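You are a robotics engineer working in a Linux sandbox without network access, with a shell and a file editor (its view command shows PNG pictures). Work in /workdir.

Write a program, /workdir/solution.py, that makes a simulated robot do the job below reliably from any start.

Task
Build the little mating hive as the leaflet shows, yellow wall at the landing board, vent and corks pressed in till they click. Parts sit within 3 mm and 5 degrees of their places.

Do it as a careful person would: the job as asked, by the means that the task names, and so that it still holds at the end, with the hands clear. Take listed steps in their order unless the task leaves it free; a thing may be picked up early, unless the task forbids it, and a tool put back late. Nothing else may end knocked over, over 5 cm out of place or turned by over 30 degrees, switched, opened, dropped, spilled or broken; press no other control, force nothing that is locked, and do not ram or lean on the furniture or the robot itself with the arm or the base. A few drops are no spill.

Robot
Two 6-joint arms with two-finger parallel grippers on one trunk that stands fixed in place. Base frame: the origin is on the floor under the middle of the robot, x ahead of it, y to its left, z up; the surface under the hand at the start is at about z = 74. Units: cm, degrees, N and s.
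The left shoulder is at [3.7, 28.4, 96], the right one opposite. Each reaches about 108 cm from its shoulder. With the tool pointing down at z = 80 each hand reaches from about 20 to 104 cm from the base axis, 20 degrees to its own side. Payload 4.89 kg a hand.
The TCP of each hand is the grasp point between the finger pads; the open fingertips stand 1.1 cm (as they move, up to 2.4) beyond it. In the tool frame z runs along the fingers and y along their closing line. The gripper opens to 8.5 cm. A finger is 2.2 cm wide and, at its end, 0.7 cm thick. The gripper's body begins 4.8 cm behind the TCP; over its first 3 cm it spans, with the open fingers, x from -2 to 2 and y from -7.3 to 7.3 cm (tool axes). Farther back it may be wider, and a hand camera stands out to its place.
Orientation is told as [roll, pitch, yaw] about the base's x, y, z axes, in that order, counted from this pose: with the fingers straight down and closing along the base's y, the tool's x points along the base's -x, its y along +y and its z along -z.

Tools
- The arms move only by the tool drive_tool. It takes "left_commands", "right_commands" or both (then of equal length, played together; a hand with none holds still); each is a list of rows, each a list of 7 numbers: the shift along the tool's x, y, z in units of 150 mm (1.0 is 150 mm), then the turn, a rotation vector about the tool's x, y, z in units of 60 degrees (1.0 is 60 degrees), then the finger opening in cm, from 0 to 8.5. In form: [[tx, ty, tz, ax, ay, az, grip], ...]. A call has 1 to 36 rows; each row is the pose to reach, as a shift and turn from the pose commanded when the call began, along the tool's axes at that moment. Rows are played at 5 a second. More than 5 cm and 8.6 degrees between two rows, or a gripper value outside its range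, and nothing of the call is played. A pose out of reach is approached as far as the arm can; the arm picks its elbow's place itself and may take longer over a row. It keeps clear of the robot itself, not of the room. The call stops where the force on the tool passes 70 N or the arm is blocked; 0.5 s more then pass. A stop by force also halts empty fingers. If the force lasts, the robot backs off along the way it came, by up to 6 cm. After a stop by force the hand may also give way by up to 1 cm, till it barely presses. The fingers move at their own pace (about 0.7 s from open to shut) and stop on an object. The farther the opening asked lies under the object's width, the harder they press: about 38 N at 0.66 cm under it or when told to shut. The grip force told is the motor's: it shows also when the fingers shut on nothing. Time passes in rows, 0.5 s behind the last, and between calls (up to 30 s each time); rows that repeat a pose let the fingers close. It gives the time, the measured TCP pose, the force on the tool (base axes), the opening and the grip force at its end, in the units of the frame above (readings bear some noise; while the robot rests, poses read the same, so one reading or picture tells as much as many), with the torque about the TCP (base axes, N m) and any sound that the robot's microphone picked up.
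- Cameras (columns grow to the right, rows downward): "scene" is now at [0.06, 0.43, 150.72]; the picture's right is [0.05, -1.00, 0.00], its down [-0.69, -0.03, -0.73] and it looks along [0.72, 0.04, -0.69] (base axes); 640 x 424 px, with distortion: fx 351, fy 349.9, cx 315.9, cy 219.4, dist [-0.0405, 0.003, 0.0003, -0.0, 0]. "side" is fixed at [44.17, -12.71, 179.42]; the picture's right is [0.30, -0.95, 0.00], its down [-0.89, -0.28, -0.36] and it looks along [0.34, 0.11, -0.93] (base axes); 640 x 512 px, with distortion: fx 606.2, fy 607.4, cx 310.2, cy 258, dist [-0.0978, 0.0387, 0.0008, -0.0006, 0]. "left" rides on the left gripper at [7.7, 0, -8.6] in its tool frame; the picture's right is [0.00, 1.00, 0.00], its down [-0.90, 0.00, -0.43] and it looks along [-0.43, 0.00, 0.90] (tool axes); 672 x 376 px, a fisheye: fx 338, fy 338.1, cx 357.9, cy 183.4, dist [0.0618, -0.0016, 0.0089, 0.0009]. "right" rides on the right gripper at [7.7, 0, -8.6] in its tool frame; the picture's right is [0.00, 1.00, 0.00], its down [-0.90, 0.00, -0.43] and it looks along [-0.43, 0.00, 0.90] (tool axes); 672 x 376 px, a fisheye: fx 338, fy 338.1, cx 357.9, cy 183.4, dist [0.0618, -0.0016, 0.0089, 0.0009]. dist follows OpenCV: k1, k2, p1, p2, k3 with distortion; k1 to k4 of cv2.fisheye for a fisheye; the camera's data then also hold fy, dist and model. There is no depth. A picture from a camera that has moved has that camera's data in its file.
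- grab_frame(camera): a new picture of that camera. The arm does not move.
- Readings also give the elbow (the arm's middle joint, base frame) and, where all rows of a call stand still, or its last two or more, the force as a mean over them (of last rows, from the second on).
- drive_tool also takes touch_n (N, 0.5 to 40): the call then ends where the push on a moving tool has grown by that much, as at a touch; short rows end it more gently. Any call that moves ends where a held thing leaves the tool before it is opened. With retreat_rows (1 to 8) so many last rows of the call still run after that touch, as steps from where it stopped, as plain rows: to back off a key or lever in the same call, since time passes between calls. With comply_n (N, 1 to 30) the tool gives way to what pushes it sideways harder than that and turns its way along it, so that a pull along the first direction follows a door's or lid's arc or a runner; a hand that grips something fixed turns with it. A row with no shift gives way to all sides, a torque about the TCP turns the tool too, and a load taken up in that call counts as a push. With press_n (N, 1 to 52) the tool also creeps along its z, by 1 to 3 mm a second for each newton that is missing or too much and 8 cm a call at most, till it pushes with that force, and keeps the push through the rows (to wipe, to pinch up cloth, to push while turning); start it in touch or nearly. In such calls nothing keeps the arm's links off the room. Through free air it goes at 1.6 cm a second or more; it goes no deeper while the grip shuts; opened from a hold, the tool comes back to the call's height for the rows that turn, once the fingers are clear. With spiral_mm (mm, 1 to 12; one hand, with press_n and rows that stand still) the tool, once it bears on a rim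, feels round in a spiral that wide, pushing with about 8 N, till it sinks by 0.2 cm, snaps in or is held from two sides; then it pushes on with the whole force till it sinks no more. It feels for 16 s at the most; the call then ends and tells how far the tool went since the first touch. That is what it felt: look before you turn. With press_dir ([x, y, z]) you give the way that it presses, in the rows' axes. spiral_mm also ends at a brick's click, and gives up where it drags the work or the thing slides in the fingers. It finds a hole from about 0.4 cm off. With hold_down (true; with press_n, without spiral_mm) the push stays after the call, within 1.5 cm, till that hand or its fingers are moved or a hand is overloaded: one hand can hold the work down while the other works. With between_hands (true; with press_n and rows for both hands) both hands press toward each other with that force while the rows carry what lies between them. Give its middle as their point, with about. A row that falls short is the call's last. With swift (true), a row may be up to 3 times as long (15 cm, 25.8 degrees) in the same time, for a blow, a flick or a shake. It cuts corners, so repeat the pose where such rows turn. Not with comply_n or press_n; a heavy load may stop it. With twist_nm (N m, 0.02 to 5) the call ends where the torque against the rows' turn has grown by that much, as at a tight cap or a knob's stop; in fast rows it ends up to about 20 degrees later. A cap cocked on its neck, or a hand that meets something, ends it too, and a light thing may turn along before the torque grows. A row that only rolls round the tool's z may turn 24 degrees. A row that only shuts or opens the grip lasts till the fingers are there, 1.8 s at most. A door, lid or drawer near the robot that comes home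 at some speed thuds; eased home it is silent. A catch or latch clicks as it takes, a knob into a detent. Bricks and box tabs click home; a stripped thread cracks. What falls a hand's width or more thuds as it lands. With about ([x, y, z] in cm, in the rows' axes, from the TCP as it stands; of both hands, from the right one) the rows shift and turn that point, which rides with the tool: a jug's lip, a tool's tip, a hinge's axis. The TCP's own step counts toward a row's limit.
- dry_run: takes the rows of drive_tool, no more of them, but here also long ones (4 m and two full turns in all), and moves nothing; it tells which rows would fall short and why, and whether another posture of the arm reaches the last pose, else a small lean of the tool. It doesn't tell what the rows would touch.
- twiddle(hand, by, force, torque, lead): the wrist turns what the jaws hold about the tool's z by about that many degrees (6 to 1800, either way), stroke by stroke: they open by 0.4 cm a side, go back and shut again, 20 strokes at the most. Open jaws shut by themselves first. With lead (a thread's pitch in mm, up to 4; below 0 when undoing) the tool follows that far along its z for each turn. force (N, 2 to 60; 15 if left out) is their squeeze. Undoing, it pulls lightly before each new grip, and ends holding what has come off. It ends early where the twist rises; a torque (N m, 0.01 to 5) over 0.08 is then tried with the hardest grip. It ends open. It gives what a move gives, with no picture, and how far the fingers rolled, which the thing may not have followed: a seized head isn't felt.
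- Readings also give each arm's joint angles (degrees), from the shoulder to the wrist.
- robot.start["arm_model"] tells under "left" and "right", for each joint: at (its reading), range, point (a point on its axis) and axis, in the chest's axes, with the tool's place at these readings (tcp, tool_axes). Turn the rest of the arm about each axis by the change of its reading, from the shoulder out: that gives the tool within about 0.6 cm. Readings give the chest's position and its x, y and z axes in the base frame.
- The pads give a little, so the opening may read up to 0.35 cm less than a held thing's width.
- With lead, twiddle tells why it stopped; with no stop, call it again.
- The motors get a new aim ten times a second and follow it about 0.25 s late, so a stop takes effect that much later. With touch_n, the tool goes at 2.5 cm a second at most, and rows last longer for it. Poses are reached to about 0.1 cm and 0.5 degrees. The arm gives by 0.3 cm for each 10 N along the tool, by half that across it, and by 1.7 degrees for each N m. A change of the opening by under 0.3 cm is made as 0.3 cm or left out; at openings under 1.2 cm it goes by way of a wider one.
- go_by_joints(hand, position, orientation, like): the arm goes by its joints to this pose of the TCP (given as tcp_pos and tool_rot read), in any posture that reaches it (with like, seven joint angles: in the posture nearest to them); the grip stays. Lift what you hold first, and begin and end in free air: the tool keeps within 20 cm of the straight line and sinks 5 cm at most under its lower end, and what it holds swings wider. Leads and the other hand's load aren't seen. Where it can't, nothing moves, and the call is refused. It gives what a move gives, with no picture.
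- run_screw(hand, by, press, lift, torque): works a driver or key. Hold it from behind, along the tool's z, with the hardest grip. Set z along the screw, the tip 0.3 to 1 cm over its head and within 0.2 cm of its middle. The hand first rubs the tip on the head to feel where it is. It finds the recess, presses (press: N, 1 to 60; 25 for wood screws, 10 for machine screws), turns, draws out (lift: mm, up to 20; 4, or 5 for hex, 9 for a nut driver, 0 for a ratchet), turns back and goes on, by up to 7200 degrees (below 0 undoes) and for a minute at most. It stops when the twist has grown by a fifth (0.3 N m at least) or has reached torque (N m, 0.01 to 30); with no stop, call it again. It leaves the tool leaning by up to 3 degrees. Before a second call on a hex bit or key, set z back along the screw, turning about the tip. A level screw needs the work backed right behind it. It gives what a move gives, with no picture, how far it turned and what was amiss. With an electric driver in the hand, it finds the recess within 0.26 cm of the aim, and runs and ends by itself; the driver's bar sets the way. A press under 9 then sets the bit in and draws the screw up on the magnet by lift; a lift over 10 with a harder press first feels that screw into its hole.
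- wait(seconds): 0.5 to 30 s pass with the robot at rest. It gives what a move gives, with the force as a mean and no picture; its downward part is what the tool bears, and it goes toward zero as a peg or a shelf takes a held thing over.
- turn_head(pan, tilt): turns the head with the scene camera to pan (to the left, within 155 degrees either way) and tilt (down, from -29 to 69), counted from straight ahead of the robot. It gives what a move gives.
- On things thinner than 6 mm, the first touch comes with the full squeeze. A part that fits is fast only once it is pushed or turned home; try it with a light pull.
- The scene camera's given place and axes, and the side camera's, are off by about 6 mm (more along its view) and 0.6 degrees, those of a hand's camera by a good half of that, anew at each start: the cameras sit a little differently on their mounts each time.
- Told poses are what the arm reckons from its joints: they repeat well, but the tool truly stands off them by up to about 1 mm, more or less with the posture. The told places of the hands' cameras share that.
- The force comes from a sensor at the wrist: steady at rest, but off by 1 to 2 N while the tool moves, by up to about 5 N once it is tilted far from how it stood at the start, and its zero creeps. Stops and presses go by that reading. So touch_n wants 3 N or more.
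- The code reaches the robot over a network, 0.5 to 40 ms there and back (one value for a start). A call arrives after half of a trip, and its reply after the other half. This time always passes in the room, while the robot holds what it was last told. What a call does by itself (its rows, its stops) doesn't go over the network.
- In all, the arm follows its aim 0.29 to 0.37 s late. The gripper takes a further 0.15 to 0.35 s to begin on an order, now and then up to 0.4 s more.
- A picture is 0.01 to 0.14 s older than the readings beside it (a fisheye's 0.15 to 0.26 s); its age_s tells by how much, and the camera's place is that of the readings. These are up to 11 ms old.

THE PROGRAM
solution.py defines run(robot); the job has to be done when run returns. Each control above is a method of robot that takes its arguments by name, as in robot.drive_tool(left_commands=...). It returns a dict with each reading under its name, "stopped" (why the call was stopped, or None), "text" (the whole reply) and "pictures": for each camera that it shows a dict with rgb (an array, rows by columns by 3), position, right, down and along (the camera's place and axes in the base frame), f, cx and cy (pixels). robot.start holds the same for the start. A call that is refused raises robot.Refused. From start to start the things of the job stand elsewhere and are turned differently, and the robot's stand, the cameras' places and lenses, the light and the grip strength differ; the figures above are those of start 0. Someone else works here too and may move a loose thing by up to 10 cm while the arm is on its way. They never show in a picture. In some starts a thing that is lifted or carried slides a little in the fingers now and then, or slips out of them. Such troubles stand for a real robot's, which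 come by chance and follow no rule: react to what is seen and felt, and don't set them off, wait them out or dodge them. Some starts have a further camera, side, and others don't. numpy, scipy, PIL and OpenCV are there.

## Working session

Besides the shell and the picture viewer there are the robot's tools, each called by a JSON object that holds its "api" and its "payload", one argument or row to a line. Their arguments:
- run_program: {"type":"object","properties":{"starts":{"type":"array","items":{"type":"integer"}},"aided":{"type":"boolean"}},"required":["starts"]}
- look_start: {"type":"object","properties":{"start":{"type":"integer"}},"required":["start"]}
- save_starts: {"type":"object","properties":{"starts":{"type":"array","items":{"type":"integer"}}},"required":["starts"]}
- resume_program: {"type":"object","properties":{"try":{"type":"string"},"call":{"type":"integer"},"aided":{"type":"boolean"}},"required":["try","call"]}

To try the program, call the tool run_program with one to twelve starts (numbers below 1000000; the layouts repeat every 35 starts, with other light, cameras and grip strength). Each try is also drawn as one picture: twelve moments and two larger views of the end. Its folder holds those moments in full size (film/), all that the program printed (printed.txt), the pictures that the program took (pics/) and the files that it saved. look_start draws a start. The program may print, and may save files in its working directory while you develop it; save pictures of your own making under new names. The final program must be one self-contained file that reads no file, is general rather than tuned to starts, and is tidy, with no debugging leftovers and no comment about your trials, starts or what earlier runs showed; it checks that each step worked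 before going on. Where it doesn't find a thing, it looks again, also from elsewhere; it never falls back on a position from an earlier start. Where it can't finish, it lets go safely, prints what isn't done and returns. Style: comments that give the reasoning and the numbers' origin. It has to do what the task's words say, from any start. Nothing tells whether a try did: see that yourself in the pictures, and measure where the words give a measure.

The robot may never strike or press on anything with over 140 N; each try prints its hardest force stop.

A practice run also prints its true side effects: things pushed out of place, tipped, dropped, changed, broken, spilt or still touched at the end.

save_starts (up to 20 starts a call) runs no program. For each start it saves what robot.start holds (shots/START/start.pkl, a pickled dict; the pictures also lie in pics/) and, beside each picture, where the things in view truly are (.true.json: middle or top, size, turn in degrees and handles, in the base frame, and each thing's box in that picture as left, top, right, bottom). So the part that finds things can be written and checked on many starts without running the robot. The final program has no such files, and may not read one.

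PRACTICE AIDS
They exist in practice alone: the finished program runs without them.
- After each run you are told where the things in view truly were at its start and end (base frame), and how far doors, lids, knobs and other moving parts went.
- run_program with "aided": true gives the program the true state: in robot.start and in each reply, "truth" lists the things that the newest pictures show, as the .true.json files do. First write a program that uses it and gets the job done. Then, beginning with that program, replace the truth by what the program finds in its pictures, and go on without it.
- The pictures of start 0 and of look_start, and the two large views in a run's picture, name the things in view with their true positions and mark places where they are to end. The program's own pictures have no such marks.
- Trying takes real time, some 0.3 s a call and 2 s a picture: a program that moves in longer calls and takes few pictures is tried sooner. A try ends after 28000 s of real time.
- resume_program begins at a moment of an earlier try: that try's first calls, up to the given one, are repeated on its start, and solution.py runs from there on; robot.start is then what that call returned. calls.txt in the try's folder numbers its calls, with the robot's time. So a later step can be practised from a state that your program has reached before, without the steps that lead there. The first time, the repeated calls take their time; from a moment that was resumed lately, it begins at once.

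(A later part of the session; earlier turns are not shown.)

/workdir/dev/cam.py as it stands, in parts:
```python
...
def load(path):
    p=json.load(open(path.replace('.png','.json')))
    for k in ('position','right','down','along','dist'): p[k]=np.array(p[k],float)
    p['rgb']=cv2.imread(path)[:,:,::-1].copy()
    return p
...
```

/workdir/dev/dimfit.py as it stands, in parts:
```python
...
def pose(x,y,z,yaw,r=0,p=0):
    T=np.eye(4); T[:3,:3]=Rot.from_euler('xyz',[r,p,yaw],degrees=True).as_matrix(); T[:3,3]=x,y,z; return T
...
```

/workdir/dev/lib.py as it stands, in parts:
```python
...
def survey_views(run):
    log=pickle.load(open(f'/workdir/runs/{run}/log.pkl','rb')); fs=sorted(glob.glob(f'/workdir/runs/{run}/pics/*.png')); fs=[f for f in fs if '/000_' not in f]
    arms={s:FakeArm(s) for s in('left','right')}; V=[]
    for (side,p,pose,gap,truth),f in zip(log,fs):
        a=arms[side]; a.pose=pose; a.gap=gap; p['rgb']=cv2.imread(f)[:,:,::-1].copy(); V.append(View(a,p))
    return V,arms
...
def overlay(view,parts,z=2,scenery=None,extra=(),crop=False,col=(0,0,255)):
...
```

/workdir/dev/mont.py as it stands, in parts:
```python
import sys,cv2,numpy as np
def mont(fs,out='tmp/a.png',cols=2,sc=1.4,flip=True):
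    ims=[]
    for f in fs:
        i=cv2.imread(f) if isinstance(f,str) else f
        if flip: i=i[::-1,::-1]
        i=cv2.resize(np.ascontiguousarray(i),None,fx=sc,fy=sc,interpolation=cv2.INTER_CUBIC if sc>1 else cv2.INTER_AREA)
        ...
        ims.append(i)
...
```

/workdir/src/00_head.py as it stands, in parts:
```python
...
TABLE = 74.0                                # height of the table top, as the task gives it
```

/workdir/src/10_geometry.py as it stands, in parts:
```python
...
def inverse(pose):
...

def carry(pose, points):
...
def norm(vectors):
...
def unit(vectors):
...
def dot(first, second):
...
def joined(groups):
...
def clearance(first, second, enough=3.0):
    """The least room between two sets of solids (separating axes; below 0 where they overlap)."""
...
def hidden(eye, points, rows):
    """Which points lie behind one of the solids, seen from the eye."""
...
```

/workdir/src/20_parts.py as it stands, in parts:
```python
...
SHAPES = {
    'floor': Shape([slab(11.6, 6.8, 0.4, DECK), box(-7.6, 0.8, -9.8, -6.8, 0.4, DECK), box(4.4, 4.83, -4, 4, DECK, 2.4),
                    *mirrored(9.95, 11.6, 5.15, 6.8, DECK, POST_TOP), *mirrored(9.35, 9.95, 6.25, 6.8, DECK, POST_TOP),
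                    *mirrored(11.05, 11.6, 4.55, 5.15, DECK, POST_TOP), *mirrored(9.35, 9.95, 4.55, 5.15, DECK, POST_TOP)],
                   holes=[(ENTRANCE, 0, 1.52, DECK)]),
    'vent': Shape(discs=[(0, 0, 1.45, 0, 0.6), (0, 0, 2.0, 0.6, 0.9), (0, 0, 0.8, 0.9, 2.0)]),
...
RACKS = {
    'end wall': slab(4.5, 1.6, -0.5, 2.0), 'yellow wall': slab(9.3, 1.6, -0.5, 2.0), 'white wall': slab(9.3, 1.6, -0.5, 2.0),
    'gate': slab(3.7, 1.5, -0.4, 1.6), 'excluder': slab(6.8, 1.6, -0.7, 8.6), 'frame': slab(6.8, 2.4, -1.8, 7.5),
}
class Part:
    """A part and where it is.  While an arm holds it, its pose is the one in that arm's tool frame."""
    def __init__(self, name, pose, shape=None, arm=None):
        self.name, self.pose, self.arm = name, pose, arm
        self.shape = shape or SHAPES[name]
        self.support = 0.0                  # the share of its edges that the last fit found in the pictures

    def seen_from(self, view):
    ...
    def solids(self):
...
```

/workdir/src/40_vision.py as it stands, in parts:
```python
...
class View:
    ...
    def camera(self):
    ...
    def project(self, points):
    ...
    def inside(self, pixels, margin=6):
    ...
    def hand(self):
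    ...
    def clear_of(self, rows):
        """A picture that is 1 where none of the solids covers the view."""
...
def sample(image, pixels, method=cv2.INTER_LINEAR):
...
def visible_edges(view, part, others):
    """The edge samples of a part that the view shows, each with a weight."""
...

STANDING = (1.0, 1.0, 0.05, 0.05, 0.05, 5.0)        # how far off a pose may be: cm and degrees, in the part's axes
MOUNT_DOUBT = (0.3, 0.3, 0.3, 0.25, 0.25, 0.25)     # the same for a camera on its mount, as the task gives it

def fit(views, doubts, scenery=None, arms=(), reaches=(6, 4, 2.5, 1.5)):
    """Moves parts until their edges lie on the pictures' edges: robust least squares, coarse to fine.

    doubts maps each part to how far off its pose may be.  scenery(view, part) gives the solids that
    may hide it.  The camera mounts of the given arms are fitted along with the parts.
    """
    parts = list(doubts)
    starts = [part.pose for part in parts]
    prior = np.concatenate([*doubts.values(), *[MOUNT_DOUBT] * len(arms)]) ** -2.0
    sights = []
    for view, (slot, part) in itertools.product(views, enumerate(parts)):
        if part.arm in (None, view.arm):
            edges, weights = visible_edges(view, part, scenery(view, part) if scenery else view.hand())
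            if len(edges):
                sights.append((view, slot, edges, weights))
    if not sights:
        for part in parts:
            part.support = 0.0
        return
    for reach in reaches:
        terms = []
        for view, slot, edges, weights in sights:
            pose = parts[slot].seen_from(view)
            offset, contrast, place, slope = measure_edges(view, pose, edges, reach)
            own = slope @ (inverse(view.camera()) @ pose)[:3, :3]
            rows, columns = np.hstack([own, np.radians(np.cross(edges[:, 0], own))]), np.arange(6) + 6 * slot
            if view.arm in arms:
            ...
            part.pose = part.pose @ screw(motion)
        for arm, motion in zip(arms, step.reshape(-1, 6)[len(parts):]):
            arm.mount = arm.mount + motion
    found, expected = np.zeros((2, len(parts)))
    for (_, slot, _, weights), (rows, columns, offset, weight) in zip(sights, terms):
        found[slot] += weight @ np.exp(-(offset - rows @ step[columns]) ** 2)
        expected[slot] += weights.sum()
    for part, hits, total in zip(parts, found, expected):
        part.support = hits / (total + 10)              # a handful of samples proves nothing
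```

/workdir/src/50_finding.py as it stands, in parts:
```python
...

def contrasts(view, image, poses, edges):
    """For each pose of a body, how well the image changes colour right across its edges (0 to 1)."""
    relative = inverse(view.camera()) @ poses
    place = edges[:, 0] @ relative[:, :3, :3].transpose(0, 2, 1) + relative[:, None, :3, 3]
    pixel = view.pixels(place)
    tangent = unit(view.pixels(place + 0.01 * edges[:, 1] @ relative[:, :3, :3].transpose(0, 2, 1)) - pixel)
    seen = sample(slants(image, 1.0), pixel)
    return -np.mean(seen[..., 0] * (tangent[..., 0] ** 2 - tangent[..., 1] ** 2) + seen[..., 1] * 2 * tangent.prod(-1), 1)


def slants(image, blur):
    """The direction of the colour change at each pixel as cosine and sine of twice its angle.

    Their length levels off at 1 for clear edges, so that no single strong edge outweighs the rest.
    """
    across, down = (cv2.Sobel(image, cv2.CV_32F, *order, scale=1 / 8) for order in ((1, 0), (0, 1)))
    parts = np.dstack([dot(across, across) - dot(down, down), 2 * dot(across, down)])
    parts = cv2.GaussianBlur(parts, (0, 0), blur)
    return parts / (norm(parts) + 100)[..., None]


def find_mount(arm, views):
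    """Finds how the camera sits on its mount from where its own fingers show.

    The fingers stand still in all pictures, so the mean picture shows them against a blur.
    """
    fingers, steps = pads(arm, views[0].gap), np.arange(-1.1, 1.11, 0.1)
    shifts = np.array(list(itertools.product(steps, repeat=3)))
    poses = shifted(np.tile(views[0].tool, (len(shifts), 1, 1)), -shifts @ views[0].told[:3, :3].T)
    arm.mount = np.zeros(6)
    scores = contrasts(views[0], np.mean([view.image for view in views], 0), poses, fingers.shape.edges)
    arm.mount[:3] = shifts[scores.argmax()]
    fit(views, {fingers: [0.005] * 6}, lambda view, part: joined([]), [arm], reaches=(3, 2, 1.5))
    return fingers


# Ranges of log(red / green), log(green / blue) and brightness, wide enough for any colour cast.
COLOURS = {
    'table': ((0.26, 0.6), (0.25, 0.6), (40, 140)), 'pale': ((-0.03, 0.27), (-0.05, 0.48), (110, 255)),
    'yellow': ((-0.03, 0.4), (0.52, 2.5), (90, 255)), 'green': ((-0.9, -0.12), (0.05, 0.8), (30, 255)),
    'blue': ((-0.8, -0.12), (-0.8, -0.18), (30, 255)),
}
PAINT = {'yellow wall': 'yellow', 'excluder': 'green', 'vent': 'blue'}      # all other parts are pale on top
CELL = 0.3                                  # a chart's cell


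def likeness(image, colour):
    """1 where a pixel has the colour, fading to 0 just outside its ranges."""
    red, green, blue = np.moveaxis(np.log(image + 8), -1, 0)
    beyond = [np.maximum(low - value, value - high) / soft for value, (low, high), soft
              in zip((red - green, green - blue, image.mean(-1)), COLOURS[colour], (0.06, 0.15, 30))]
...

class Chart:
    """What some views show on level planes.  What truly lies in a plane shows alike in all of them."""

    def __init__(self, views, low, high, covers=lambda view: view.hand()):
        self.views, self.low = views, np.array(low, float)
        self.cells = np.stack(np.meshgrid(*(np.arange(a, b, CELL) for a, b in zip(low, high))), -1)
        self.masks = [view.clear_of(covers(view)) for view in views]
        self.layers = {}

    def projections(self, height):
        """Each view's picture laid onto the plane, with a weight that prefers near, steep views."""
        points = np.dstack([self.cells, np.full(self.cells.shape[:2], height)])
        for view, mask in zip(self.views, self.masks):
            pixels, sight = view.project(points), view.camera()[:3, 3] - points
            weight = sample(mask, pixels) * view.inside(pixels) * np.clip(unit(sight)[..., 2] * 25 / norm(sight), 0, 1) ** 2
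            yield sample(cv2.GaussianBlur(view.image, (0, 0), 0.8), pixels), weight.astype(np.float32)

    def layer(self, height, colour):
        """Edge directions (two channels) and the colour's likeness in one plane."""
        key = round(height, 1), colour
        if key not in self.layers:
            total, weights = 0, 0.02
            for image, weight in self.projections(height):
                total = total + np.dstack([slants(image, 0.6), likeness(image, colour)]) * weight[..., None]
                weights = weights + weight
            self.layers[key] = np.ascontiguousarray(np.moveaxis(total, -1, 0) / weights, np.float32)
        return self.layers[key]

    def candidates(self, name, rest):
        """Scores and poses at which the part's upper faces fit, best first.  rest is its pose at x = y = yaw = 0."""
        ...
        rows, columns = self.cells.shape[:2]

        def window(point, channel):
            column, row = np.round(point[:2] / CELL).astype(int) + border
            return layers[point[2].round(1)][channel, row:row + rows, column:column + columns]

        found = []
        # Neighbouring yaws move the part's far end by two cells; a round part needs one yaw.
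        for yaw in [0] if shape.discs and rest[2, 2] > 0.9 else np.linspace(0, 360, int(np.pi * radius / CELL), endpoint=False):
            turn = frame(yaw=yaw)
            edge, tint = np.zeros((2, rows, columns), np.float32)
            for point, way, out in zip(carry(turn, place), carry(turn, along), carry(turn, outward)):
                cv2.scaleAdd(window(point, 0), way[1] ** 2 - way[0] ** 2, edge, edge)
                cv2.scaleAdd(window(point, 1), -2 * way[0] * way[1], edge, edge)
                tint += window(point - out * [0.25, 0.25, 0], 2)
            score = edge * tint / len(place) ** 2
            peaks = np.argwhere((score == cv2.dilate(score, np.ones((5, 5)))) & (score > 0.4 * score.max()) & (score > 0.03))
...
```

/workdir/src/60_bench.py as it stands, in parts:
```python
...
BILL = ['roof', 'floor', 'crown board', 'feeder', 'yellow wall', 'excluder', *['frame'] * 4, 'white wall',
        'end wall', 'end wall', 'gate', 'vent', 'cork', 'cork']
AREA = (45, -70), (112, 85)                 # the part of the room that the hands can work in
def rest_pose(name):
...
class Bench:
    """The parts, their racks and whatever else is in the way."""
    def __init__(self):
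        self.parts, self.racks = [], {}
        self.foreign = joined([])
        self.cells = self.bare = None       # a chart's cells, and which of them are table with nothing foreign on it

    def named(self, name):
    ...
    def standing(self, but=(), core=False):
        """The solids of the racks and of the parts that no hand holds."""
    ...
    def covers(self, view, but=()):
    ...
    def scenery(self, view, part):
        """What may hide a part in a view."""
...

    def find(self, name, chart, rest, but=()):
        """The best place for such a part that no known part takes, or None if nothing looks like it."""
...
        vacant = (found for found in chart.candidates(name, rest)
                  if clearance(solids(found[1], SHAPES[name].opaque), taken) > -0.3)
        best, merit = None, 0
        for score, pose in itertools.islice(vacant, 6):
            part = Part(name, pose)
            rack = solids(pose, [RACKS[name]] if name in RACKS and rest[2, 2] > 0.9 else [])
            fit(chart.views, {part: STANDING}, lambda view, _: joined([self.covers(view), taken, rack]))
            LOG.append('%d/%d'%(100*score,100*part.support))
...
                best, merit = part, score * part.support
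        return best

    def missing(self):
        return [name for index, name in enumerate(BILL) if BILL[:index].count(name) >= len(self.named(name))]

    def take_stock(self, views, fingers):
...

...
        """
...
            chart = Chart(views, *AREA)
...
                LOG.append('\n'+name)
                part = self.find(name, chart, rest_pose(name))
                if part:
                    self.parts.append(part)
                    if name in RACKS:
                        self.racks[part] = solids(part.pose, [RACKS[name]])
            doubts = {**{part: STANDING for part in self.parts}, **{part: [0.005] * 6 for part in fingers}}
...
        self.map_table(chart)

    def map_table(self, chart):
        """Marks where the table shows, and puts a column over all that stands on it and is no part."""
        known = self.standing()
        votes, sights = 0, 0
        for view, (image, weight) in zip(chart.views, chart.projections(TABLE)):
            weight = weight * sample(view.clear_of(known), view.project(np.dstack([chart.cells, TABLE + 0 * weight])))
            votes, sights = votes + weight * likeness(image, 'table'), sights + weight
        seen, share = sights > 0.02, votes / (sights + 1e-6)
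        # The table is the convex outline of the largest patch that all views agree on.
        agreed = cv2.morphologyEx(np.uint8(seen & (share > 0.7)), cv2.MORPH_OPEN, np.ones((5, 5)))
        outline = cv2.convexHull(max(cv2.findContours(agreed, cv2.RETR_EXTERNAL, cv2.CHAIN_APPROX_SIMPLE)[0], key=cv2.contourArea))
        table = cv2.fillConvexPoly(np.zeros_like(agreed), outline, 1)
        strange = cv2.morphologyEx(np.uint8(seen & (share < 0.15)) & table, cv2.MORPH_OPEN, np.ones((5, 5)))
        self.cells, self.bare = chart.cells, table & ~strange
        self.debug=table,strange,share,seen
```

```bash
cd /workdir && python3 - <<'E'
s=open('src/60_bench.py').read()
a=s.index("        taken = joined([solids(part.pose, part.shape.opaque)"); b=s.index("        vacant =")
s=s[:a]+"        taken = self.standing(but, core=True)\n"+s[b:]
s=s.replace("if part.support > 0.4 and score * part.support ** 2 > merit:\n                best, merit = part, score * part.support ** 2","if part.support > 0.4 and score * part.support > merit:\n                best, merit = part, score * part.support")
a=s.index("    def take_stock"); b=s.index("    def map_table")
s=s[:a]+'''    def take_stock(self, views, fingers):
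        """Finds the parts that are still missing, and fits all parts and the cameras' mounts together.

        The four large parts come first: they tell the mounts' turn, which sharpens the chart for the rest.
        """
        for wanted in (BILL[:4], BILL):
            chart = Chart(views, *AREA)
            for name in filter(wanted.__contains__, self.missing()):
                LOG.append('\\n'+name)
                part = self.find(name, chart, rest_pose(name))
                if part:
                    self.parts.append(part)
                    if name in RACKS:
                        self.racks[part] = solids(part.pose, [RACKS[name]])
            doubts = {**{part: STANDING for part in self.parts}, **{part: [0.005] * 6 for part in fingers}}
            fit(views, doubts, self.scenery, [part.arm for part in fingers], reaches=(5, 3, 2, 1.5, 1.5))
        self.map_table(chart)

'''+s[b:]
open('src/60_bench.py','w').write(s)
E
./py tmp/d2.py v 0 1 2 3 4 5 > tmp/o1.txt & ./py tmp/d2.py v 6 7 8 9 10 11 > tmp/o2.txt; wait; cat tmp/o1.txt tmp/o2.txt | grep -E "^([0-9]|gate|yellow|white)"
```

```text
yellow wall 31/64 29/45 25/41 21/27 21/24 21/38 
white wall 43/73 41/52 37/38 35/40 34/42 33/35 
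gate 82/54 82/54 81/40 81/40 79/39 79/39 
0 22.3 missing [] bad ['gate'] 73 65 71 74 71 79 78 74 74 73 74 77 69 53 65 68 72 65 67 [array([62., 30.]), array([74.,  6.])]
yellow wall 32/66 28/48 22/42 20/39 20/37 17/39 
white wall 47/78 41/54 36/45 34/44 32/40 31/29 
gate 81/76 80/76 80/38 80/38 79/0 79/37 
1 21.3 missing [] bad [] 78 75 79 76 71 76 83 82 83 77 78 82 74 77 73 77 75 73 64 [array([ 67., -18.]), array([65., 14.])]
yellow wall 30/65 28/47 23/40 22/38 20/29 18/31 
white wall 49/73 41/55 35/43 34/38 33/39 32/36 
gate 82/71 81/71 77/25 77/24 75/31 75/51 
2 24.6 missing [] bad [] 77 71 72 69 71 77 82 75 76 76 75 73 68 72 69 71 73 63 63 [array([65., 33.]), array([66., 20.])]
yellow wall 30/67 28/46 25/40 23/38 22/33 21/16 
white wall 45/71 39/51 37/37 36/41 34/37 34/39 
gate 85/79 84/79 78/38 78/38 77/54 77/54 
3 21.7 missing [] bad [] 77 70 73 77 74 79 80 76 76 74 73 75 72 79 73 70 67 60 63 [array([68., 29.]), array([62., 35.])]
yellow wall 34/58 30/42 28/37 26/34 21/35 20/35 
white wall 41/66 40/36 39/42 39/41 38/34 35/50 
gate 82/58 82/57 81/23 81/23 78/41 77/41 
4 21.8 missing [] bad [] 68 70 75 69 72 81 77 74 70 72 72 71 75 65 72 65 68 67 68 [array([67., 36.]), array([69., 27.])]
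yellow wall 34/64 32/47 25/41 24/38 23/35 21/33 
white wall 44/72 43/52 35/42 34/40 33/39 32/43 
gate 82/78 82/78 79/50 79/50 79/41 79/41 
5 21.8 missing [] bad [] 74 70 70 68 71 80 84 78 76 72 77 76 68 78 77 78 68 64 60 [array([62., 19.]), array([64., 12.])]
yellow wall 31/63 27/45 26/41 24/33 23/31 21/32 
white wall 39/37 38/45 38/36 37/66 36/30 36/25 
gate 83/79 82/79 78/52 78/52 77/45 77/45 
6 22.1 missing [] bad [] 71 66 70 65 71 77 71 68 72 63 68 69 66 80 69 75 60 61 78 [array([65., 21.]), array([62., 39.])]
yellow wall 35/55 29/38 25/34 24/32 20/28 20/34 
white wall 43/68 40/45 40/38 39/37 37/43 35/49 
gate 81/68 80/68 80/44 80/43 79/64 78/64 
7 21.7 missing [] bad [] 70 67 71 73 64 77 74 76 72 70 70 72 65 70 68 71 41 63 69 [array([66., 20.]), array([101., -64.])]
yellow wall 33/63 30/45 24/39 23/37 21/32 19/39 
white wall 47/77 40/56 35/42 34/39 33/37 33/39 
gate 75/35 75/36 73/53 72/53 70/34 70/28 
8 24.3 missing [] bad ['gate'] 77 73 71 72 72 73 85 79 77 73 79 76 69 53 69 70 70 63 54 [array([63.,  5.]), array([63., 27.])]
yellow wall 34/70 30/52 28/45 27/38 22/35 21/44 
white wall 42/78 39/52 39/43 37/45 36/51 34/58 
gate 84/79 83/79 75/38 75/38 75/42 75/42 
9 21.7 missing [] bad [] 79 74 75 80 77 85 81 81 83 75 79 77 75 80 74 74 78 68 76 [array([76., 11.]), array([72., 16.])]
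yellow wall 35/60 29/43 24/37 22/31 22/34 18/27 
white wall 50/73 41/54 38/36 37/42 35/47 34/42 
gate 82/71 81/71 69/38 69/38 69/21 68/20 
10 22.4 missing [] bad [] 78 63 69 72 66 85 81 78 77 74 73 75 71 71 65 76 71 59 47 [array([78., 12.]), array([69.,  8.])]
yellow wall 34/60 31/44 26/37 24/34 23/29 21/27 
white wall 45/67 42/51 35/35 35/37 35/37 33/39 
gate 81/75 81/75 80/38 80/39 78/26 78/26 
11 20.4 missing [] bad [] 76 66 71 65 68 75 70 74 72 67 71 70 67 75 71 74 68 69 60 [array([65., 22.]), array([68.,  4.])]
```

```bash
cd /workdir && cat > tmp/d3.py <<'E'
from lib import *
ims=[]
for s,n in((0,'gate'),(8,'gate'),(7,'gate'),(4,'gate')):
    B=pickle.load(open(f'tmp/bench{s}.pkl','rb')); V,arms=survey_views(f'009_start{s}')
    print(s,[p.pose[:3,3] for p in B.named(n)],[p.pose[:3,3] for p in B.named('cork')])
    ims.append(overlay(V[4],B.named('gate')+B.named('cork'),1)[::-1,::-1])
cv2.imwrite('tmp/a.png',np.vstack([np.hstack(ims[:2]),np.hstack(ims[2:])]))
E
./py tmp/d3.py
```

```text
0 [array([65.04, -9.03, 74.4 ])] [array([62.18, 30.49, 73.91]), array([74.21,  5.78, 73.84])]
8 [array([ 57.52, -11.73,  74.39])] [array([62.69,  5.45, 73.91]), array([63.06, 26.99, 73.92])]
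7 [array([65.28,  0.95, 74.39])] [array([66.41, 19.53, 73.93]), array([101.37, -64.14,  74.01])]
4 [array([65.21,  1.01, 74.41])] [array([66.58, 35.99, 73.87]), array([69.22, 26.52, 73.84])]
```

View /workdir/tmp/a.png

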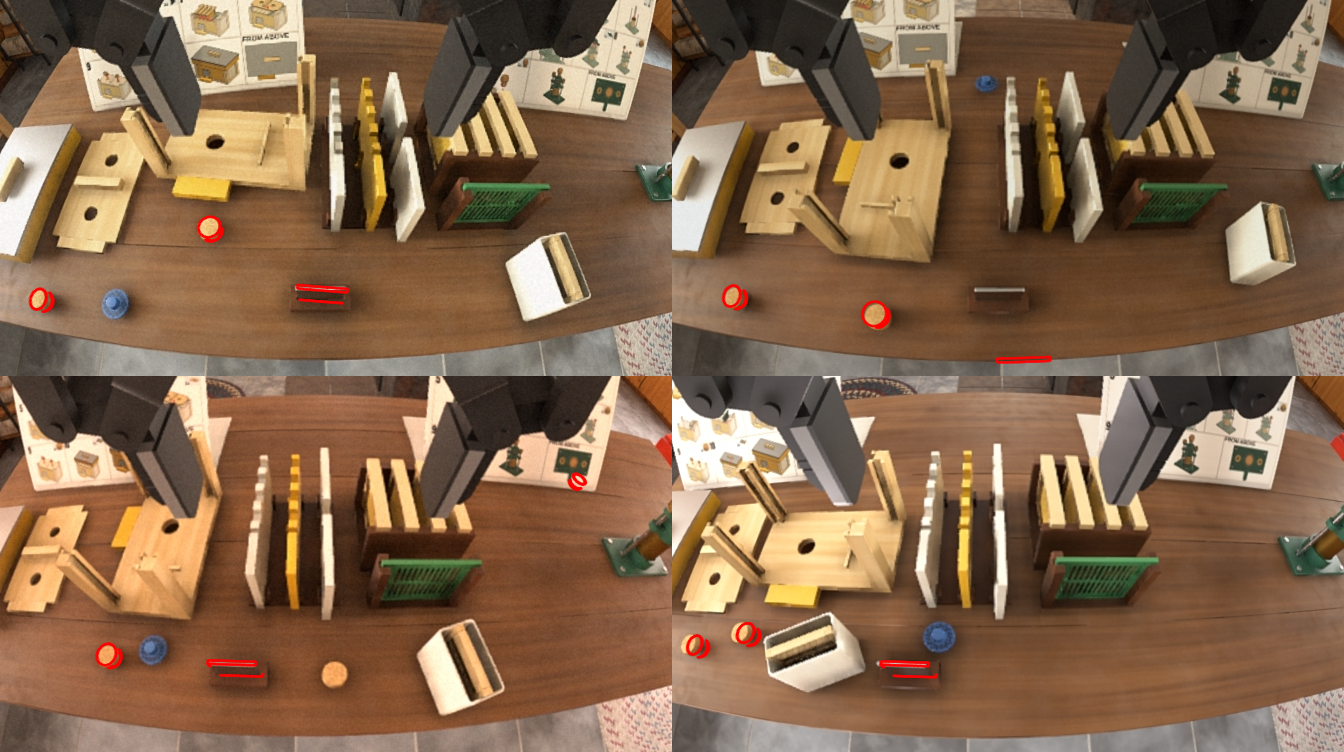

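```bash
cd /workdir && cat > tmp/d4.py <<'E'
from lib import *
cal=pickle.load(open('tmp/cal12.pkl','rb')); R={}
for s in range(12):
    V,arms=survey_views(f'009_start{s}'); B=Bench(); B.parts=[Part(n,p) for n,p in cal[s][1]]
    for k,a in arms.items():
        a.mount=cal[s][0][k]; vs=[v for v in V if v.arm is a]
        L=np.log(np.vstack([v.image[::4,::4].reshape(-1,3) for v in vs])+8); F=np.c_[L[:,0]-L[:,1],L[:,1]-L[:,2]]
        m=np.median(F[(F>.15).all(1)&(F<.7).all(1)&(L.mean(1)<np.log(150))],0); R.setdefault('cast',[]).append([[*m,0]])
        for v in vs:
            T=np.stack(np.meshgrid(np.arange(63,72,1.),np.arange(-60,35,1.),[74.]),-1).reshape(-1,3)
            groups=[('table',T[~hidden(v.camera()[:3,3],T,joined([B.standing(),v.hand()]))])]
            for p in B.parts:
                e,w=visible_edges(v,p,B.scenery(v,p)); up=(e[:,2,2]>.9)|(e[:,3,2]>.9); e=e[up]
                groups.append((p.name,carry(p.pose,e[:,0]-.2*(e[:,2]+e[:,3])*[1,1,0])))
            for n,P in groups:
                if not len(P): continue
                u=v.project(P); ok=v.inside(u)&(norm(P-v.camera()[:3,3])<50)
                if ok.sum()<8: continue
                c=sample(v.image,u[ok][None])[0]; l=np.log(c+8); R.setdefault(n,[]).append(np.c_[l[:,0]-l[:,1]-m[0],l[:,1]-l[:,2]-m[1],c.mean(1)/100] if n=='table' else [np.median(np.c_[l[:,0]-l[:,1]-m[0],l[:,1]-l[:,2]-m[1],c.mean(1)/100],0)])
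for n,r in R.items(): print('%-12s'%n,*np.percentile(np.vstack(r),[2,50,98],axis=0).T)
E
./py tmp/d4.py
```

```text
cast         [0.28 0.33 0.41] [0.33 0.38 0.44] [0. 0. 0.]
table        [-0.07  0.02  0.06] [-0.07  0.02  0.09] [0.52 0.89 1.39]
floor        [-0.31 -0.19 -0.13] [-0.16 -0.04  0.01] [1.49 1.84 2.3 ]
white wall   [-0.34 -0.28 -0.26] [-0.36 -0.26 -0.22] [1.74 2.09 2.47]
gate         [-0.3  -0.27 -0.24] [-0.34 -0.3  -0.26] [1.28 1.75 2.3 ]
crown board  [-0.32 -0.19 -0.12] [-0.2  -0.05  0.01] [1.41 1.85 2.39]
roof         [-0.33 -0.29 -0.26] [-0.36 -0.32 -0.29] [1.51 1.99 2.53]
vent         [-0.66 -0.61 -0.39] [-0.74 -0.69 -0.53] [0.77 1.25 1.53]
cork         [-0.3  -0.13 -0.07] [-0.13  0.01  0.07] [1.43 1.86 2.31]
yellow wall  [-0.33 -0.12 -0.06] [0.21 0.47 0.67] [1.21 1.59 2.09]
end wall     [-0.36 -0.3  -0.26] [-0.34 -0.27 -0.23] [1.86 2.21 2.53]
frame        [-0.33 -0.2  -0.15] [-0.13 -0.06 -0.03] [1.57 1.95 2.31]
excluder     [-0.8  -0.73 -0.65] [-0.04  0.07  0.09] [0.81 1.05 1.46]
feeder       [-0.32 -0.25 -0.2 ] [-0.3  -0.23 -0.18] [1.43 1.83 2.3 ]
```

```bash
cd /workdir && python3 - <<'E'
s=open('src/50_finding.py').read()
a=s.index("# Ranges of log(red"); b=s.index("class Chart")
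s=s[:a]+'''# Ranges of log(red / green) and log(green / blue), both counted from the table's, and of brightness.
COLOURS = {
    'table': ((-0.08, 0.2), (-0.1, 0.2), (40, 145)), 'pale': ((-0.5, -0.07), (-0.5, 0.1), (110, 255)),
    'yellow': ((-0.45, 0.05), (0.18, 2.0), (90, 255)), 'green': ((-1.3, -0.5), (-0.25, 0.4), (30, 255)),
    'blue': ((-1.2, -0.35), (-1.2, -0.5), (30, 255)),
}
PAINT = {'yellow wall': 'yellow', 'excluder': 'green', 'vent': 'blue'}      # all other parts are pale on top
CELL = 0.3                                  # a chart's cell


def hues(image):
    return -np.diff(np.log(image + 8), axis=-1)


def find_cast(views):
    """The table's hue in a camera: it is the brown that fills most of a picture from above."""
    pixels = np.vstack([view.image[::4, ::4].reshape(-1, 3) for view in views])
    brown = ((hues(pixels) > 0.15) & (hues(pixels) < 0.7)).all(1) & (pixels.mean(1) < 140)
    return np.median(hues(pixels[brown]), 0)


def likeness(image, colour, cast):
    """1 where a pixel has the colour, fading to 0 just outside its ranges."""
    values = *np.moveaxis(hues(image) - cast, -1, 0), image.mean(-1)
    beyond = [np.maximum(low - value, value - high) / soft
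              for value, (low, high), soft in zip(values, COLOURS[colour], (0.06, 0.15, 30))]
    return np.clip(1 - np.max(beyond, 0), 0, 1)


'''+s[b:]
s=s.replace("yield sample(cv2.GaussianBlur","yield view, sample(cv2.GaussianBlur")
s=s.replace('''            for image, weight in self.projections(height):
                total = total + np.dstack([slants(image, 0.6), likeness(image, colour)]) * weight[..., None]''','''            for view, image, weight in self.projections(height):
                total = total + np.dstack([slants(image, 0.6), likeness(image, colour, view.arm.cast)]) * weight[..., None]''')
s=s.replace('''        for yaw in [0] if shape.discs and rest[2, 2] > 0.9 else np.linspace(0, 360, int(np.pi * radius / CELL), endpoint=False):''','''        yaws = 1 if shape.discs and rest[2, 2] > 0.9 else max(72, int(np.pi * radius / CELL))
        for yaw in np.linspace(0, 360, yaws, endpoint=False):''')
open('src/50_finding.py','w').write(s)
s=open('src/60_bench.py').read()
s=s.replace("for view, (image, weight) in zip(chart.views, chart.projections(TABLE)):","for view, image, weight in chart.projections(TABLE):").replace("likeness(image, 'table')","likeness(image, 'table', view.arm.cast)")
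s=s.replace('''                  if clearance(solids(found[1], SHAPES[name].opaque), taken) > -0.3)''','''                  if self.room(found[1][:2, 3]) > 1.5 and clearance(solids(found[1], SHAPES[name].opaque), taken) > -0.3)''')
s=s.replace("itertools.islice(vacant, 6)","itertools.islice(vacant, 10)")
s=s.replace('''            chart = Chart(views, *AREA)
''','''            chart = Chart(views, *AREA)
            self.map_table(chart, 6.0)
''')
s=s.replace("        self.map_table(chart)\n","        self.map_table(chart, 1.5)\n")
s=s[:s.index("    def map_table")]+'''    def map_table(self, chart, least):
        """Maps the table, and what stands on it that is no known part and at least so many cm across."""
        known = self.standing()
        votes, sights = 0, 0
        for view, image, weight in chart.projections(TABLE):
            weight = weight * sample(view.clear_of(known), view.project(np.dstack([chart.cells, TABLE + 0 * weight])))
            votes, sights = votes + weight * likeness(image, 'table', view.arm.cast), sights + weight
        seen, share = sights > 0.02, votes / (sights + 1e-6)
        # The table is the convex outline of the largest patch that the views agree on and of the parts.
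        agreed = cv2.morphologyEx(np.uint8(seen & (share > 0.6)), cv2.MORPH_OPEN, np.ones((5, 5)))
        patch = max(cv2.findContours(agreed, cv2.RETR_EXTERNAL, cv2.CHAIN_APPROX_SIMPLE)[0], key=cv2.contourArea)[:, 0]
        corners = [carry(part.pose, list(itertools.product(*zip(part.shape.low, part.shape.high)))) for part in self.parts]
        outline = np.vstack([patch, *[(points[:, :2] - AREA[0]) / CELL for points in corners]])
        table = cv2.fillConvexPoly(np.zeros_like(agreed), cv2.convexHull(outline.astype(np.int32)), 1)
        strange = cv2.morphologyEx(np.uint8(seen & (share < 0.15)), cv2.MORPH_OPEN, np.ones((int(least / CELL),) * 2))
        if least > 5:
            strange[:, :int((95 - AREA[0][0]) / CELL)] = 0
        self.margins = cv2.distanceTransform(table & ~strange, cv2.DIST_L2, 5) * CELL
        self.debug=table,strange&table,share,seen

    def room(self, points):
        """How far points lie from the table's edge and from all foreign things."""
        cell = np.clip((np.asarray(points)[..., :2] - AREA[0]) / CELL, 0, np.array(self.margins.shape[::-1]) - 1).astype(int)
        return self.margins[cell[..., 1], cell[..., 0]]
'''
open('src/60_bench.py','w').write(s)
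s=open('tmp/d2.py').read()
s=s.replace("    B=Bench();","    for a in arms.values(): a.cast=find_cast([v for v in V if v.arm is a])\n    B=Bench();").replace("tmp/a.png'","tmp/a%s.png'%sys.argv[2]")
open('tmp/d2.py','w').write(s)
E
./py tmp/d2.py v 0 1 2 3 4 5 > tmp/o1.txt & ./py tmp/d2.py v 6 7 8 9 10 11 > tmp/o2.txt; wait; cat tmp/o1.txt tmp/o2.txt | grep -E "^([0-9]|gate)"; ./py -c "
import cv2,numpy as np
cv2.imwrite('tmp/a.png',np.vstack([cv2.imread('tmp/a0.png'),cv2.imread('tmp/a6.png')]))"
```

```text
gate 82/54 82/53 81/36 81/35 80/39 79/38 74/17 73/17 73/21 73/21 
0 25.2 missing [] bad ['gate'] 73 65 71 74 71 79 78 74 74 73 74 77 69 53 64 68 72 65 67 [array([62., 30.]), array([74.,  6.])]
gate 81/76 81/34 81/34 80/34 80/76 80/38 79/0 78/37 78/0 78/40 
1 24.4 missing [] bad [] 78 75 79 76 71 76 83 83 82 77 78 82 74 77 73 75 77 73 64 [array([65., 14.]), array([ 67., -18.])]
gate 82/71 81/71 79/27 79/27 77/27 76/29 76/30 76/31 72/55 68/36 
2 24.5 missing [] bad [] 77 71 72 69 71 77 82 76 76 76 75 73 68 72 69 71 73 63 63 [array([65., 33.]), array([66., 20.])]
gate 85/79 85/79 78/36 78/40 77/44 77/40 77/41 77/36 70/76 70/76 
3 25.2 missing [] bad [] 77 70 73 77 74 79 80 76 76 74 73 75 72 79 73 70 67 60 63 [array([68., 29.]), array([62., 35.])]
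gate 82/57 82/58 79/30 79/30 79/22 78/23 73/29 73/26 72/26 72/28 
4 26.1 missing [] bad [] 70 75 69 67 72 81 77 74 70 72 72 75 71 65 72 65 68 67 55 [array([67., 36.]), array([69., 27.])]
gate 82/78 82/78 79/50 79/50 79/41 79/41 79/40 79/40 74/78 73/78 
5 23.6 missing [] bad [] 74 70 70 68 71 80 84 78 76 72 77 76 68 78 77 78 68 65 60 [array([62., 19.]), array([64., 12.])]
gate 83/79 82/79 79/31 79/32 78/31 78/32 77/37 76/37 68/44 68/38 
6 26.9 missing ['roof'] bad ['roof'] 66 69 65 71 78 71 68 72 63 68 69 66 80 69 75 60 61 78 [array([65., 21.]), array([62., 39.])]
gate 81/68 81/68 80/44 80/43 80/70 80/70 77/53 76/0 76/77 74/46 
7 24.9 missing [] bad ['gate'] 70 67 71 73 64 77 77 74 72 70 70 72 65 77 68 78 71 63 69 [array([ 65., -11.]), array([66., 20.])]
gate 78/33 77/33 76/28 76/28 70/25 69/26 69/29 68/29 68/73 68/73 
8 24.3 missing [] bad [] 77 73 71 72 72 73 85 79 77 74 80 76 69 74 70 70 70 63 54 [array([63., 27.]), array([63.,  5.])]
gate 84/79 84/79 79/40 79/40 77/38 77/38 72/40 72/40 71/41 67/33 
9 25.3 missing [] bad [] 79 74 75 80 77 85 81 81 83 75 79 77 75 80 74 74 78 68 76 [array([76., 11.]), array([72., 16.])]
gate 82/71 81/71 72/21 72/19 72/22 71/18 69/19 66/19 65/21 64/21 
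10 24.6 missing [] bad [] 78 63 69 72 66 85 81 77 78 74 73 75 71 71 65 76 71 59 46 [array([78., 12.]), array([69.,  8.])]
gate 81/75 81/75 80/38 80/39 80/33 79/33 79/59 79/77 79/59 79/77 
11 24.0 missing [] bad [] 76 66 71 65 68 75 70 74 72 67 71 70 67 75 71 74 68 69 59 [array([65., 22.]), array([68.,  4.])]
```

View /workdir/tmp/a.png

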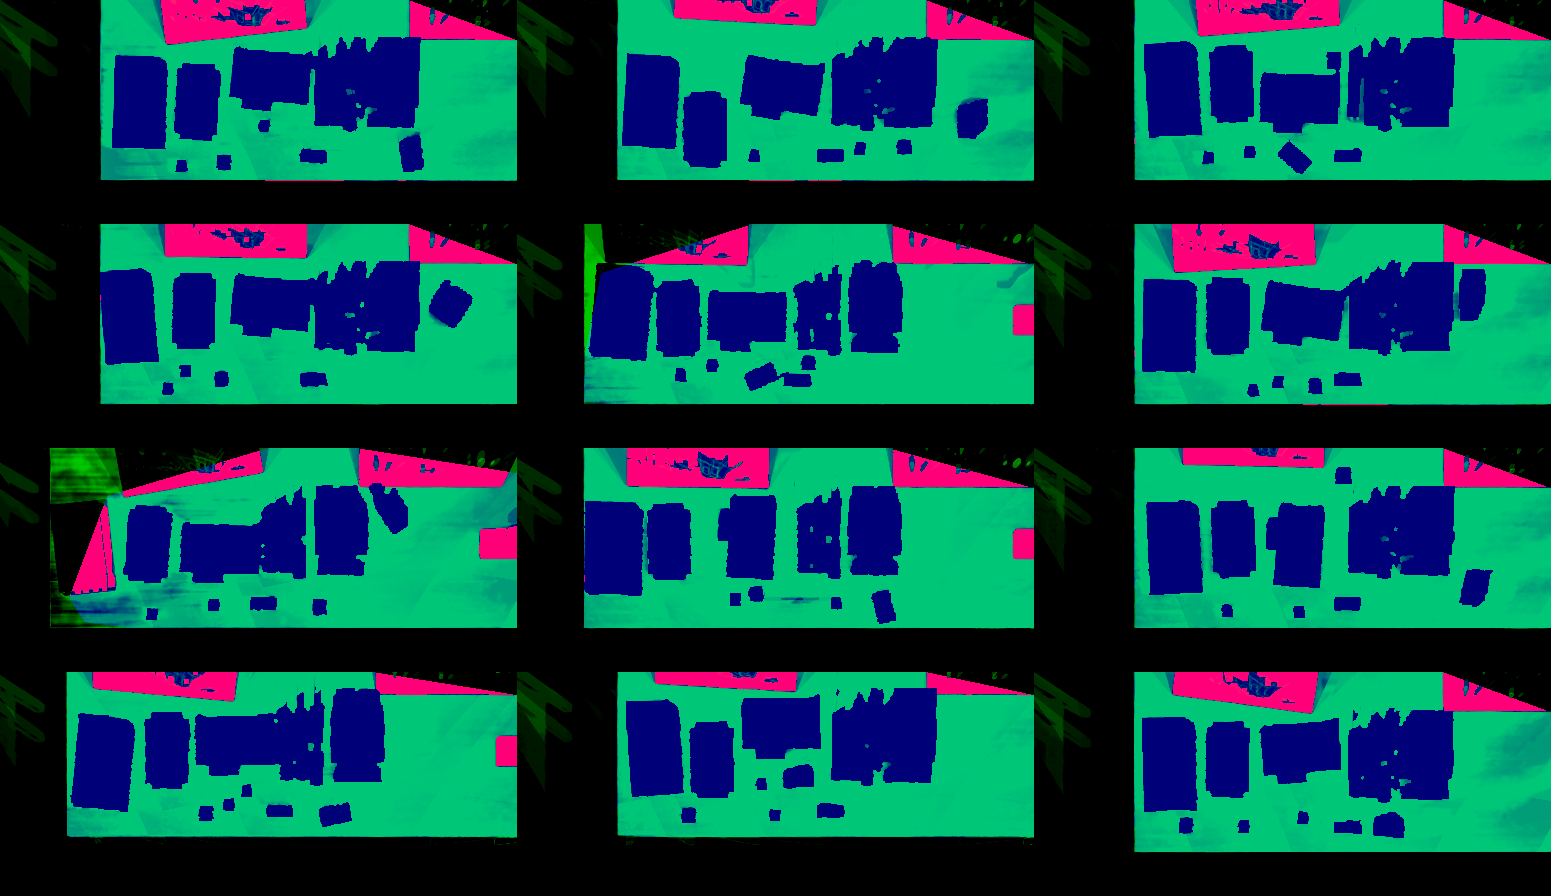

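```bash
cd /workdir && python3 - <<'E'
s=open('src/50_finding.py').read()
a=s.index("def contrasts("); b=s.index("def find_mount")
s=s[:a]+'''def slants(image, blur):
    """The direction of the colour change at each pixel as cosine and sine of twice its angle.

    Their length levels off at 1 for clear edges, so that no single strong edge outweighs the rest.
    """
    across, down = (cv2.Sobel(image, cv2.CV_32F, *order, scale=1 / 8) for order in ((1, 0), (0, 1)))
    parts = cv2.GaussianBlur(np.dstack([dot(across, across) - dot(down, down), 2 * dot(across, down)]), (0, 0), blur)
    return parts / (norm(parts) + 100)[..., None]


def contrasts(view, directions, poses, edges):
    """For each pose of a body, at how many of its edge samples the colour changes right across the edge."""
    relative = inverse(view.camera()) @ poses
    place = edges[:, 0] @ relative[:, :3, :3].transpose(0, 2, 1) + relative[:, None, :3, 3]
    pixel = view.pixels(place)
    tangent = unit(view.pixels(place + 0.01 * edges[:, 1] @ relative[:, :3, :3].transpose(0, 2, 1)) - pixel)
    seen = sample(directions, pixel)
    return -np.sum(seen[..., 0] * (tangent[..., 0] ** 2 - tangent[..., 1] ** 2) + seen[..., 1] * 2 * tangent.prod(-1), 1)


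def locate(views, part, doubt, scenery):
    """Like fit, for one part that may be farther off than its edges lie apart: tries many poses first."""
    motions = np.random.default_rng(0).uniform(-1, 1, (4000, 6)) * doubt
    poses = np.tile(np.eye(4), (len(motions), 1, 1))
    poses[:, :3, :3], poses[:, :3, 3] = Rotation.from_rotvec(motions[:, 3:], degrees=True).as_matrix(), motions[:, :3]
    scores = np.zeros(len(poses))
    for view in views:
        edges, _ = visible_edges(view, part, scenery(view, part))
        if len(edges):
            stride = 1 + len(edges) * len(views) // 200
            scores += stride * contrasts(view, slants(view.image, 1.5), part.seen_from(view) @ poses, edges[::stride])
    start, results = part.pose, []
    for pose in [np.eye(4), *poses[np.argsort(-scores)[:4]]]:
        part.pose = start @ pose
        fit(views, {part: doubt}, scenery, means=[start])
        results.append((part.support, part.hits, part.pose))
    part.support, part.hits, part.pose = max(results, key=lambda result: result[0] * result[1])


'''+s[b:]
s=s.replace("np.mean([view.image for view in views], 0), poses,","slants(np.mean([view.image for view in views], 0), 1.0), poses,")
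open('src/50_finding.py','w').write(s)
s=open('src/40_vision.py').read()
s=s.replace("reaches=(6, 4, 2.5, 1.5)):","reaches=(6, 4, 2.5, 1.5), means=None):")
s=s.replace("    starts = [part.pose for part in parts]\n","    starts = means or [part.pose for part in parts]\n")
s=s.replace("    doubts maps each part to how far off its pose may be.  scenery(view, part) gives the solids that\n    may hide it.  The camera mounts of the given arms are fitted along with the parts.","    doubts maps each part to how far off its present pose (or the one in means) may be.  scenery(view, part)\n    gives the solids that may hide it.  The camera mounts of the given arms are fitted along with the parts.")
s=s.replace("            part.support = 0.0\n","            part.support = part.hits = 0.0\n")
s=s.replace("        part.support = hits / (total + 10)              # a handful","        part.support, part.hits = hits / (total + 10), hits             # a handful")
s=s.replace("scenery=None, arms","scenery, arms").replace("scenery(view, part) if scenery else view.hand())","scenery(view, part))")
open('src/40_vision.py','w').write(s)
s=open('src/20_parts.py').read()
s=s.replace("        self.support = 0.0                  # the share of its edges that the last fit found in the pictures","        self.support = self.hits = 0.0      # the share and the number of its edge samples that the last fit found")
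open('src/20_parts.py','w').write(s)
s=open('src/60_bench.py').read()
a=s.index("    def find("); b=s.index("    def missing")
s=s[:a]+'''    def find(self, name, chart, rest, but=()):
        """The best place for such a part that no known part takes, or None if nothing looks like it."""
        taken = self.standing(but, core=True)

        def scenery(view, part):
            rack = solids(part.pose, [RACKS[name]] if name in RACKS and rest[2, 2] > 0.9 else [])
            return joined([self.covers(view), taken, rack])

        vacant = (found for found in chart.candidates(name, rest)
                  if self.room(found[1][:2, 3]) > 1 and clearance(solids(found[1], SHAPES[name].opaque), taken) > -0.3)
        merits = {}
        for score, pose in itertools.islice(vacant, 10):
            part = Part(name, pose)
            fit(chart.views, {part: STANDING}, scenery)
            LOG.append('%d/%d/%d'%(100*score,100*part.support,part.hits))
            # Half of a long wall's upper edges are those of its notches, which show little contrast.
            if score * part.support > (0.1 if name in ('yellow wall', 'white wall') else 0.22):
                merits[part] = score * part.support * part.hits ** 0.5
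        best = max(merits, key=merits.get, default=None)
        if best:
            locate(chart.views, best, STANDING, scenery)
        return best if best and best.support > 0.4 else None

'''+s[b:]
s=s.replace("            self.map_table(chart, 6.0)\n","").replace("        self.map_table(chart, 1.5)\n","            self.map_table(chart)\n")
s=s.replace('''    def map_table(self, chart, least):
        """Maps the table, and what stands on it that is no known part and at least so many cm across."""''','''    def map_table(self, chart):
        """Maps the table, and what stands on it that is no known part."""''')
s=s.replace("np.ones((int(least / CELL),) * 2))","np.ones((5, 5)))").replace('''        if least > 5:
            strange[:, :int((95 - AREA[0][0]) / CELL)] = 0
''','')
s=s.replace("        self.margins = cv2.distanceTransform(table & ~strange, cv2.DIST_L2, 5) * CELL\n","        self.margins = cv2.distanceTransform(table, cv2.DIST_L2, 5) * CELL\n")
s=s.replace("        self.cells = self.bare = None       # a chart's cells, and which of them are table with nothing foreign on it","        self.margins = np.full((1, 1), np.inf)      # how far each cell of the area lies inside the table's edge")
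s=s.replace("from the table's edge and from all foreign things","inside the table's edge")
open('src/60_bench.py','w').write(s)
E
sed -i 's/^STANDING = (1.0, 1.0, 0.05, 0.05, 0.05, 5.0) /STANDING = (0.7, 0.7, 0.05, 0.05, 0.05, 5.0) /' src/40_vision.py
./py tmp/d2.py v 0 1 2 3 4 5 > tmp/o1.txt & ./py tmp/d2.py v 6 7 8 9 10 11 > tmp/o2.txt; wait; cat tmp/o1.txt tmp/o2.txt | grep -E "^([0-9]|gate)" | cut -c1-130
```

```text
gate 82/54/171 82/54/169 81/36/82 81/36/81 79/38/74 79/38/74 74/18/88 73/18/89 73/21/139 73/21/140 
0 32.1 missing [] bad [] 73 65 71 74 71 79 77 74 74 73 74 76 69 76 64 72 68 65 67 [array([74.,  6.]), array([62., 30.])]
gate 81/76/240 81/34/65 81/34/73 80/34/65 80/76/240 80/38/72 78/37/88 78/40/76 77/37/88 77/0/0 
1 32.1 missing [] bad [] 78 75 79 77 71 76 83 83 82 77 78 82 74 77 73 74 77 74 64 [array([65., 14.]), array([ 67., -18.])]
gate 82/71/223 81/71/223 79/27/76 79/27/76 78/27/61 77/31/71 75/29/91 75/30/93 72/31/205 72/31/206 
2 31.0 missing ['vent'] bad ['vent'] 77 71 72 69 71 78 82 76 76 76 75 73 68 72 71 73 63 63 [array([65., 33.]), array([66., 20.])]
gate 85/79/251 85/79/251 78/38/85 77/40/106 77/44/91 77/41/108 77/40/85 77/37/82 70/77/35 70/77/35 
3 30.5 missing [] bad [] 77 69 73 77 74 79 80 76 76 74 73 75 72 79 73 70 67 61 62 [array([68., 29.]), array([62., 35.])]
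gate 82/58/249 81/58/248 81/23/121 81/23/120 79/31/64 79/31/64 76/29/66 74/25/151 74/25/151 74/28/66 
4 31.3 missing [] bad [] 68 70 75 69 72 81 77 74 70 72 72 71 75 66 72 65 68 68 51 [array([67., 36.]), array([69., 27.])]
gate 82/78/244 82/78/244 79/46/38 79/46/38 79/41/78 79/42/80 79/40/93 79/40/93 76/28/210 76/25/192 
5 31.2 missing [] bad [] 74 70 70 68 71 80 84 78 75 72 77 76 68 78 77 78 68 65 60 [array([62., 19.]), array([64., 12.])]
gate 83/76/308 82/75/307 79/32/62 79/32/62 78/33/63 78/32/61 77/38/80 75/38/80 74/29/56 70/27/185 
6 34.7 missing [] bad [] 71 69 65 66 71 77 72 71 68 63 68 69 66 80 69 75 61 61 77 [array([65., 21.]), array([62., 39.])]
gate 81/68/304 81/68/298 80/43/82 80/44/84 80/70/32 80/69/32 77/51/13 76/0/0 76/77/35 74/46/82 
7 32.5 missing [] bad [] 70 67 71 73 64 77 76 74 70 72 70 72 65 70 68 79 71 63 69 [array([ 65., -11.]), array([66., 20.])]
gate 77/33/71 77/33/71 76/29/85 76/29/86 70/25/132 70/25/132 69/44/138 68/29/206 68/29/207 68/44/138 
8 31.1 missing [] bad [] 77 73 71 71 72 73 85 79 77 73 80 76 69 74 70 70 70 64 54 [array([63.,  5.]), array([63., 27.])]
gate 84/79/421 84/79/421 79/40/79 79/40/79 77/38/83 77/38/84 72/40/95 72/29/185 72/29/186 72/40/95 
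9 31.8 missing [] bad [] 79 74 75 80 77 85 81 83 81 75 79 77 75 80 74 74 78 69 76 [array([76., 11.]), array([72., 16.])]
gate 82/71/243 81/71/243 72/19/73 72/21/123 72/23/138 71/18/70 69/19/80 65/17/67 65/36/241 65/21/147 
10 31.8 missing [] bad [] 78 63 69 72 66 85 81 77 78 74 74 75 71 72 66 76 71 59 47 [array([78., 12.]), array([69.,  8.])]
gate 82/75/235 81/75/235 80/39/106 80/39/107 80/33/73 80/33/74 79/77/36 79/59/75 79/59/75 79/27/80 
11 31.3 missing [] bad [] 76 66 71 65 68 75 70 74 72 67 71 71 67 75 71 68 74 70 58 [array([68.,  4.]), array([65., 22.])]
```

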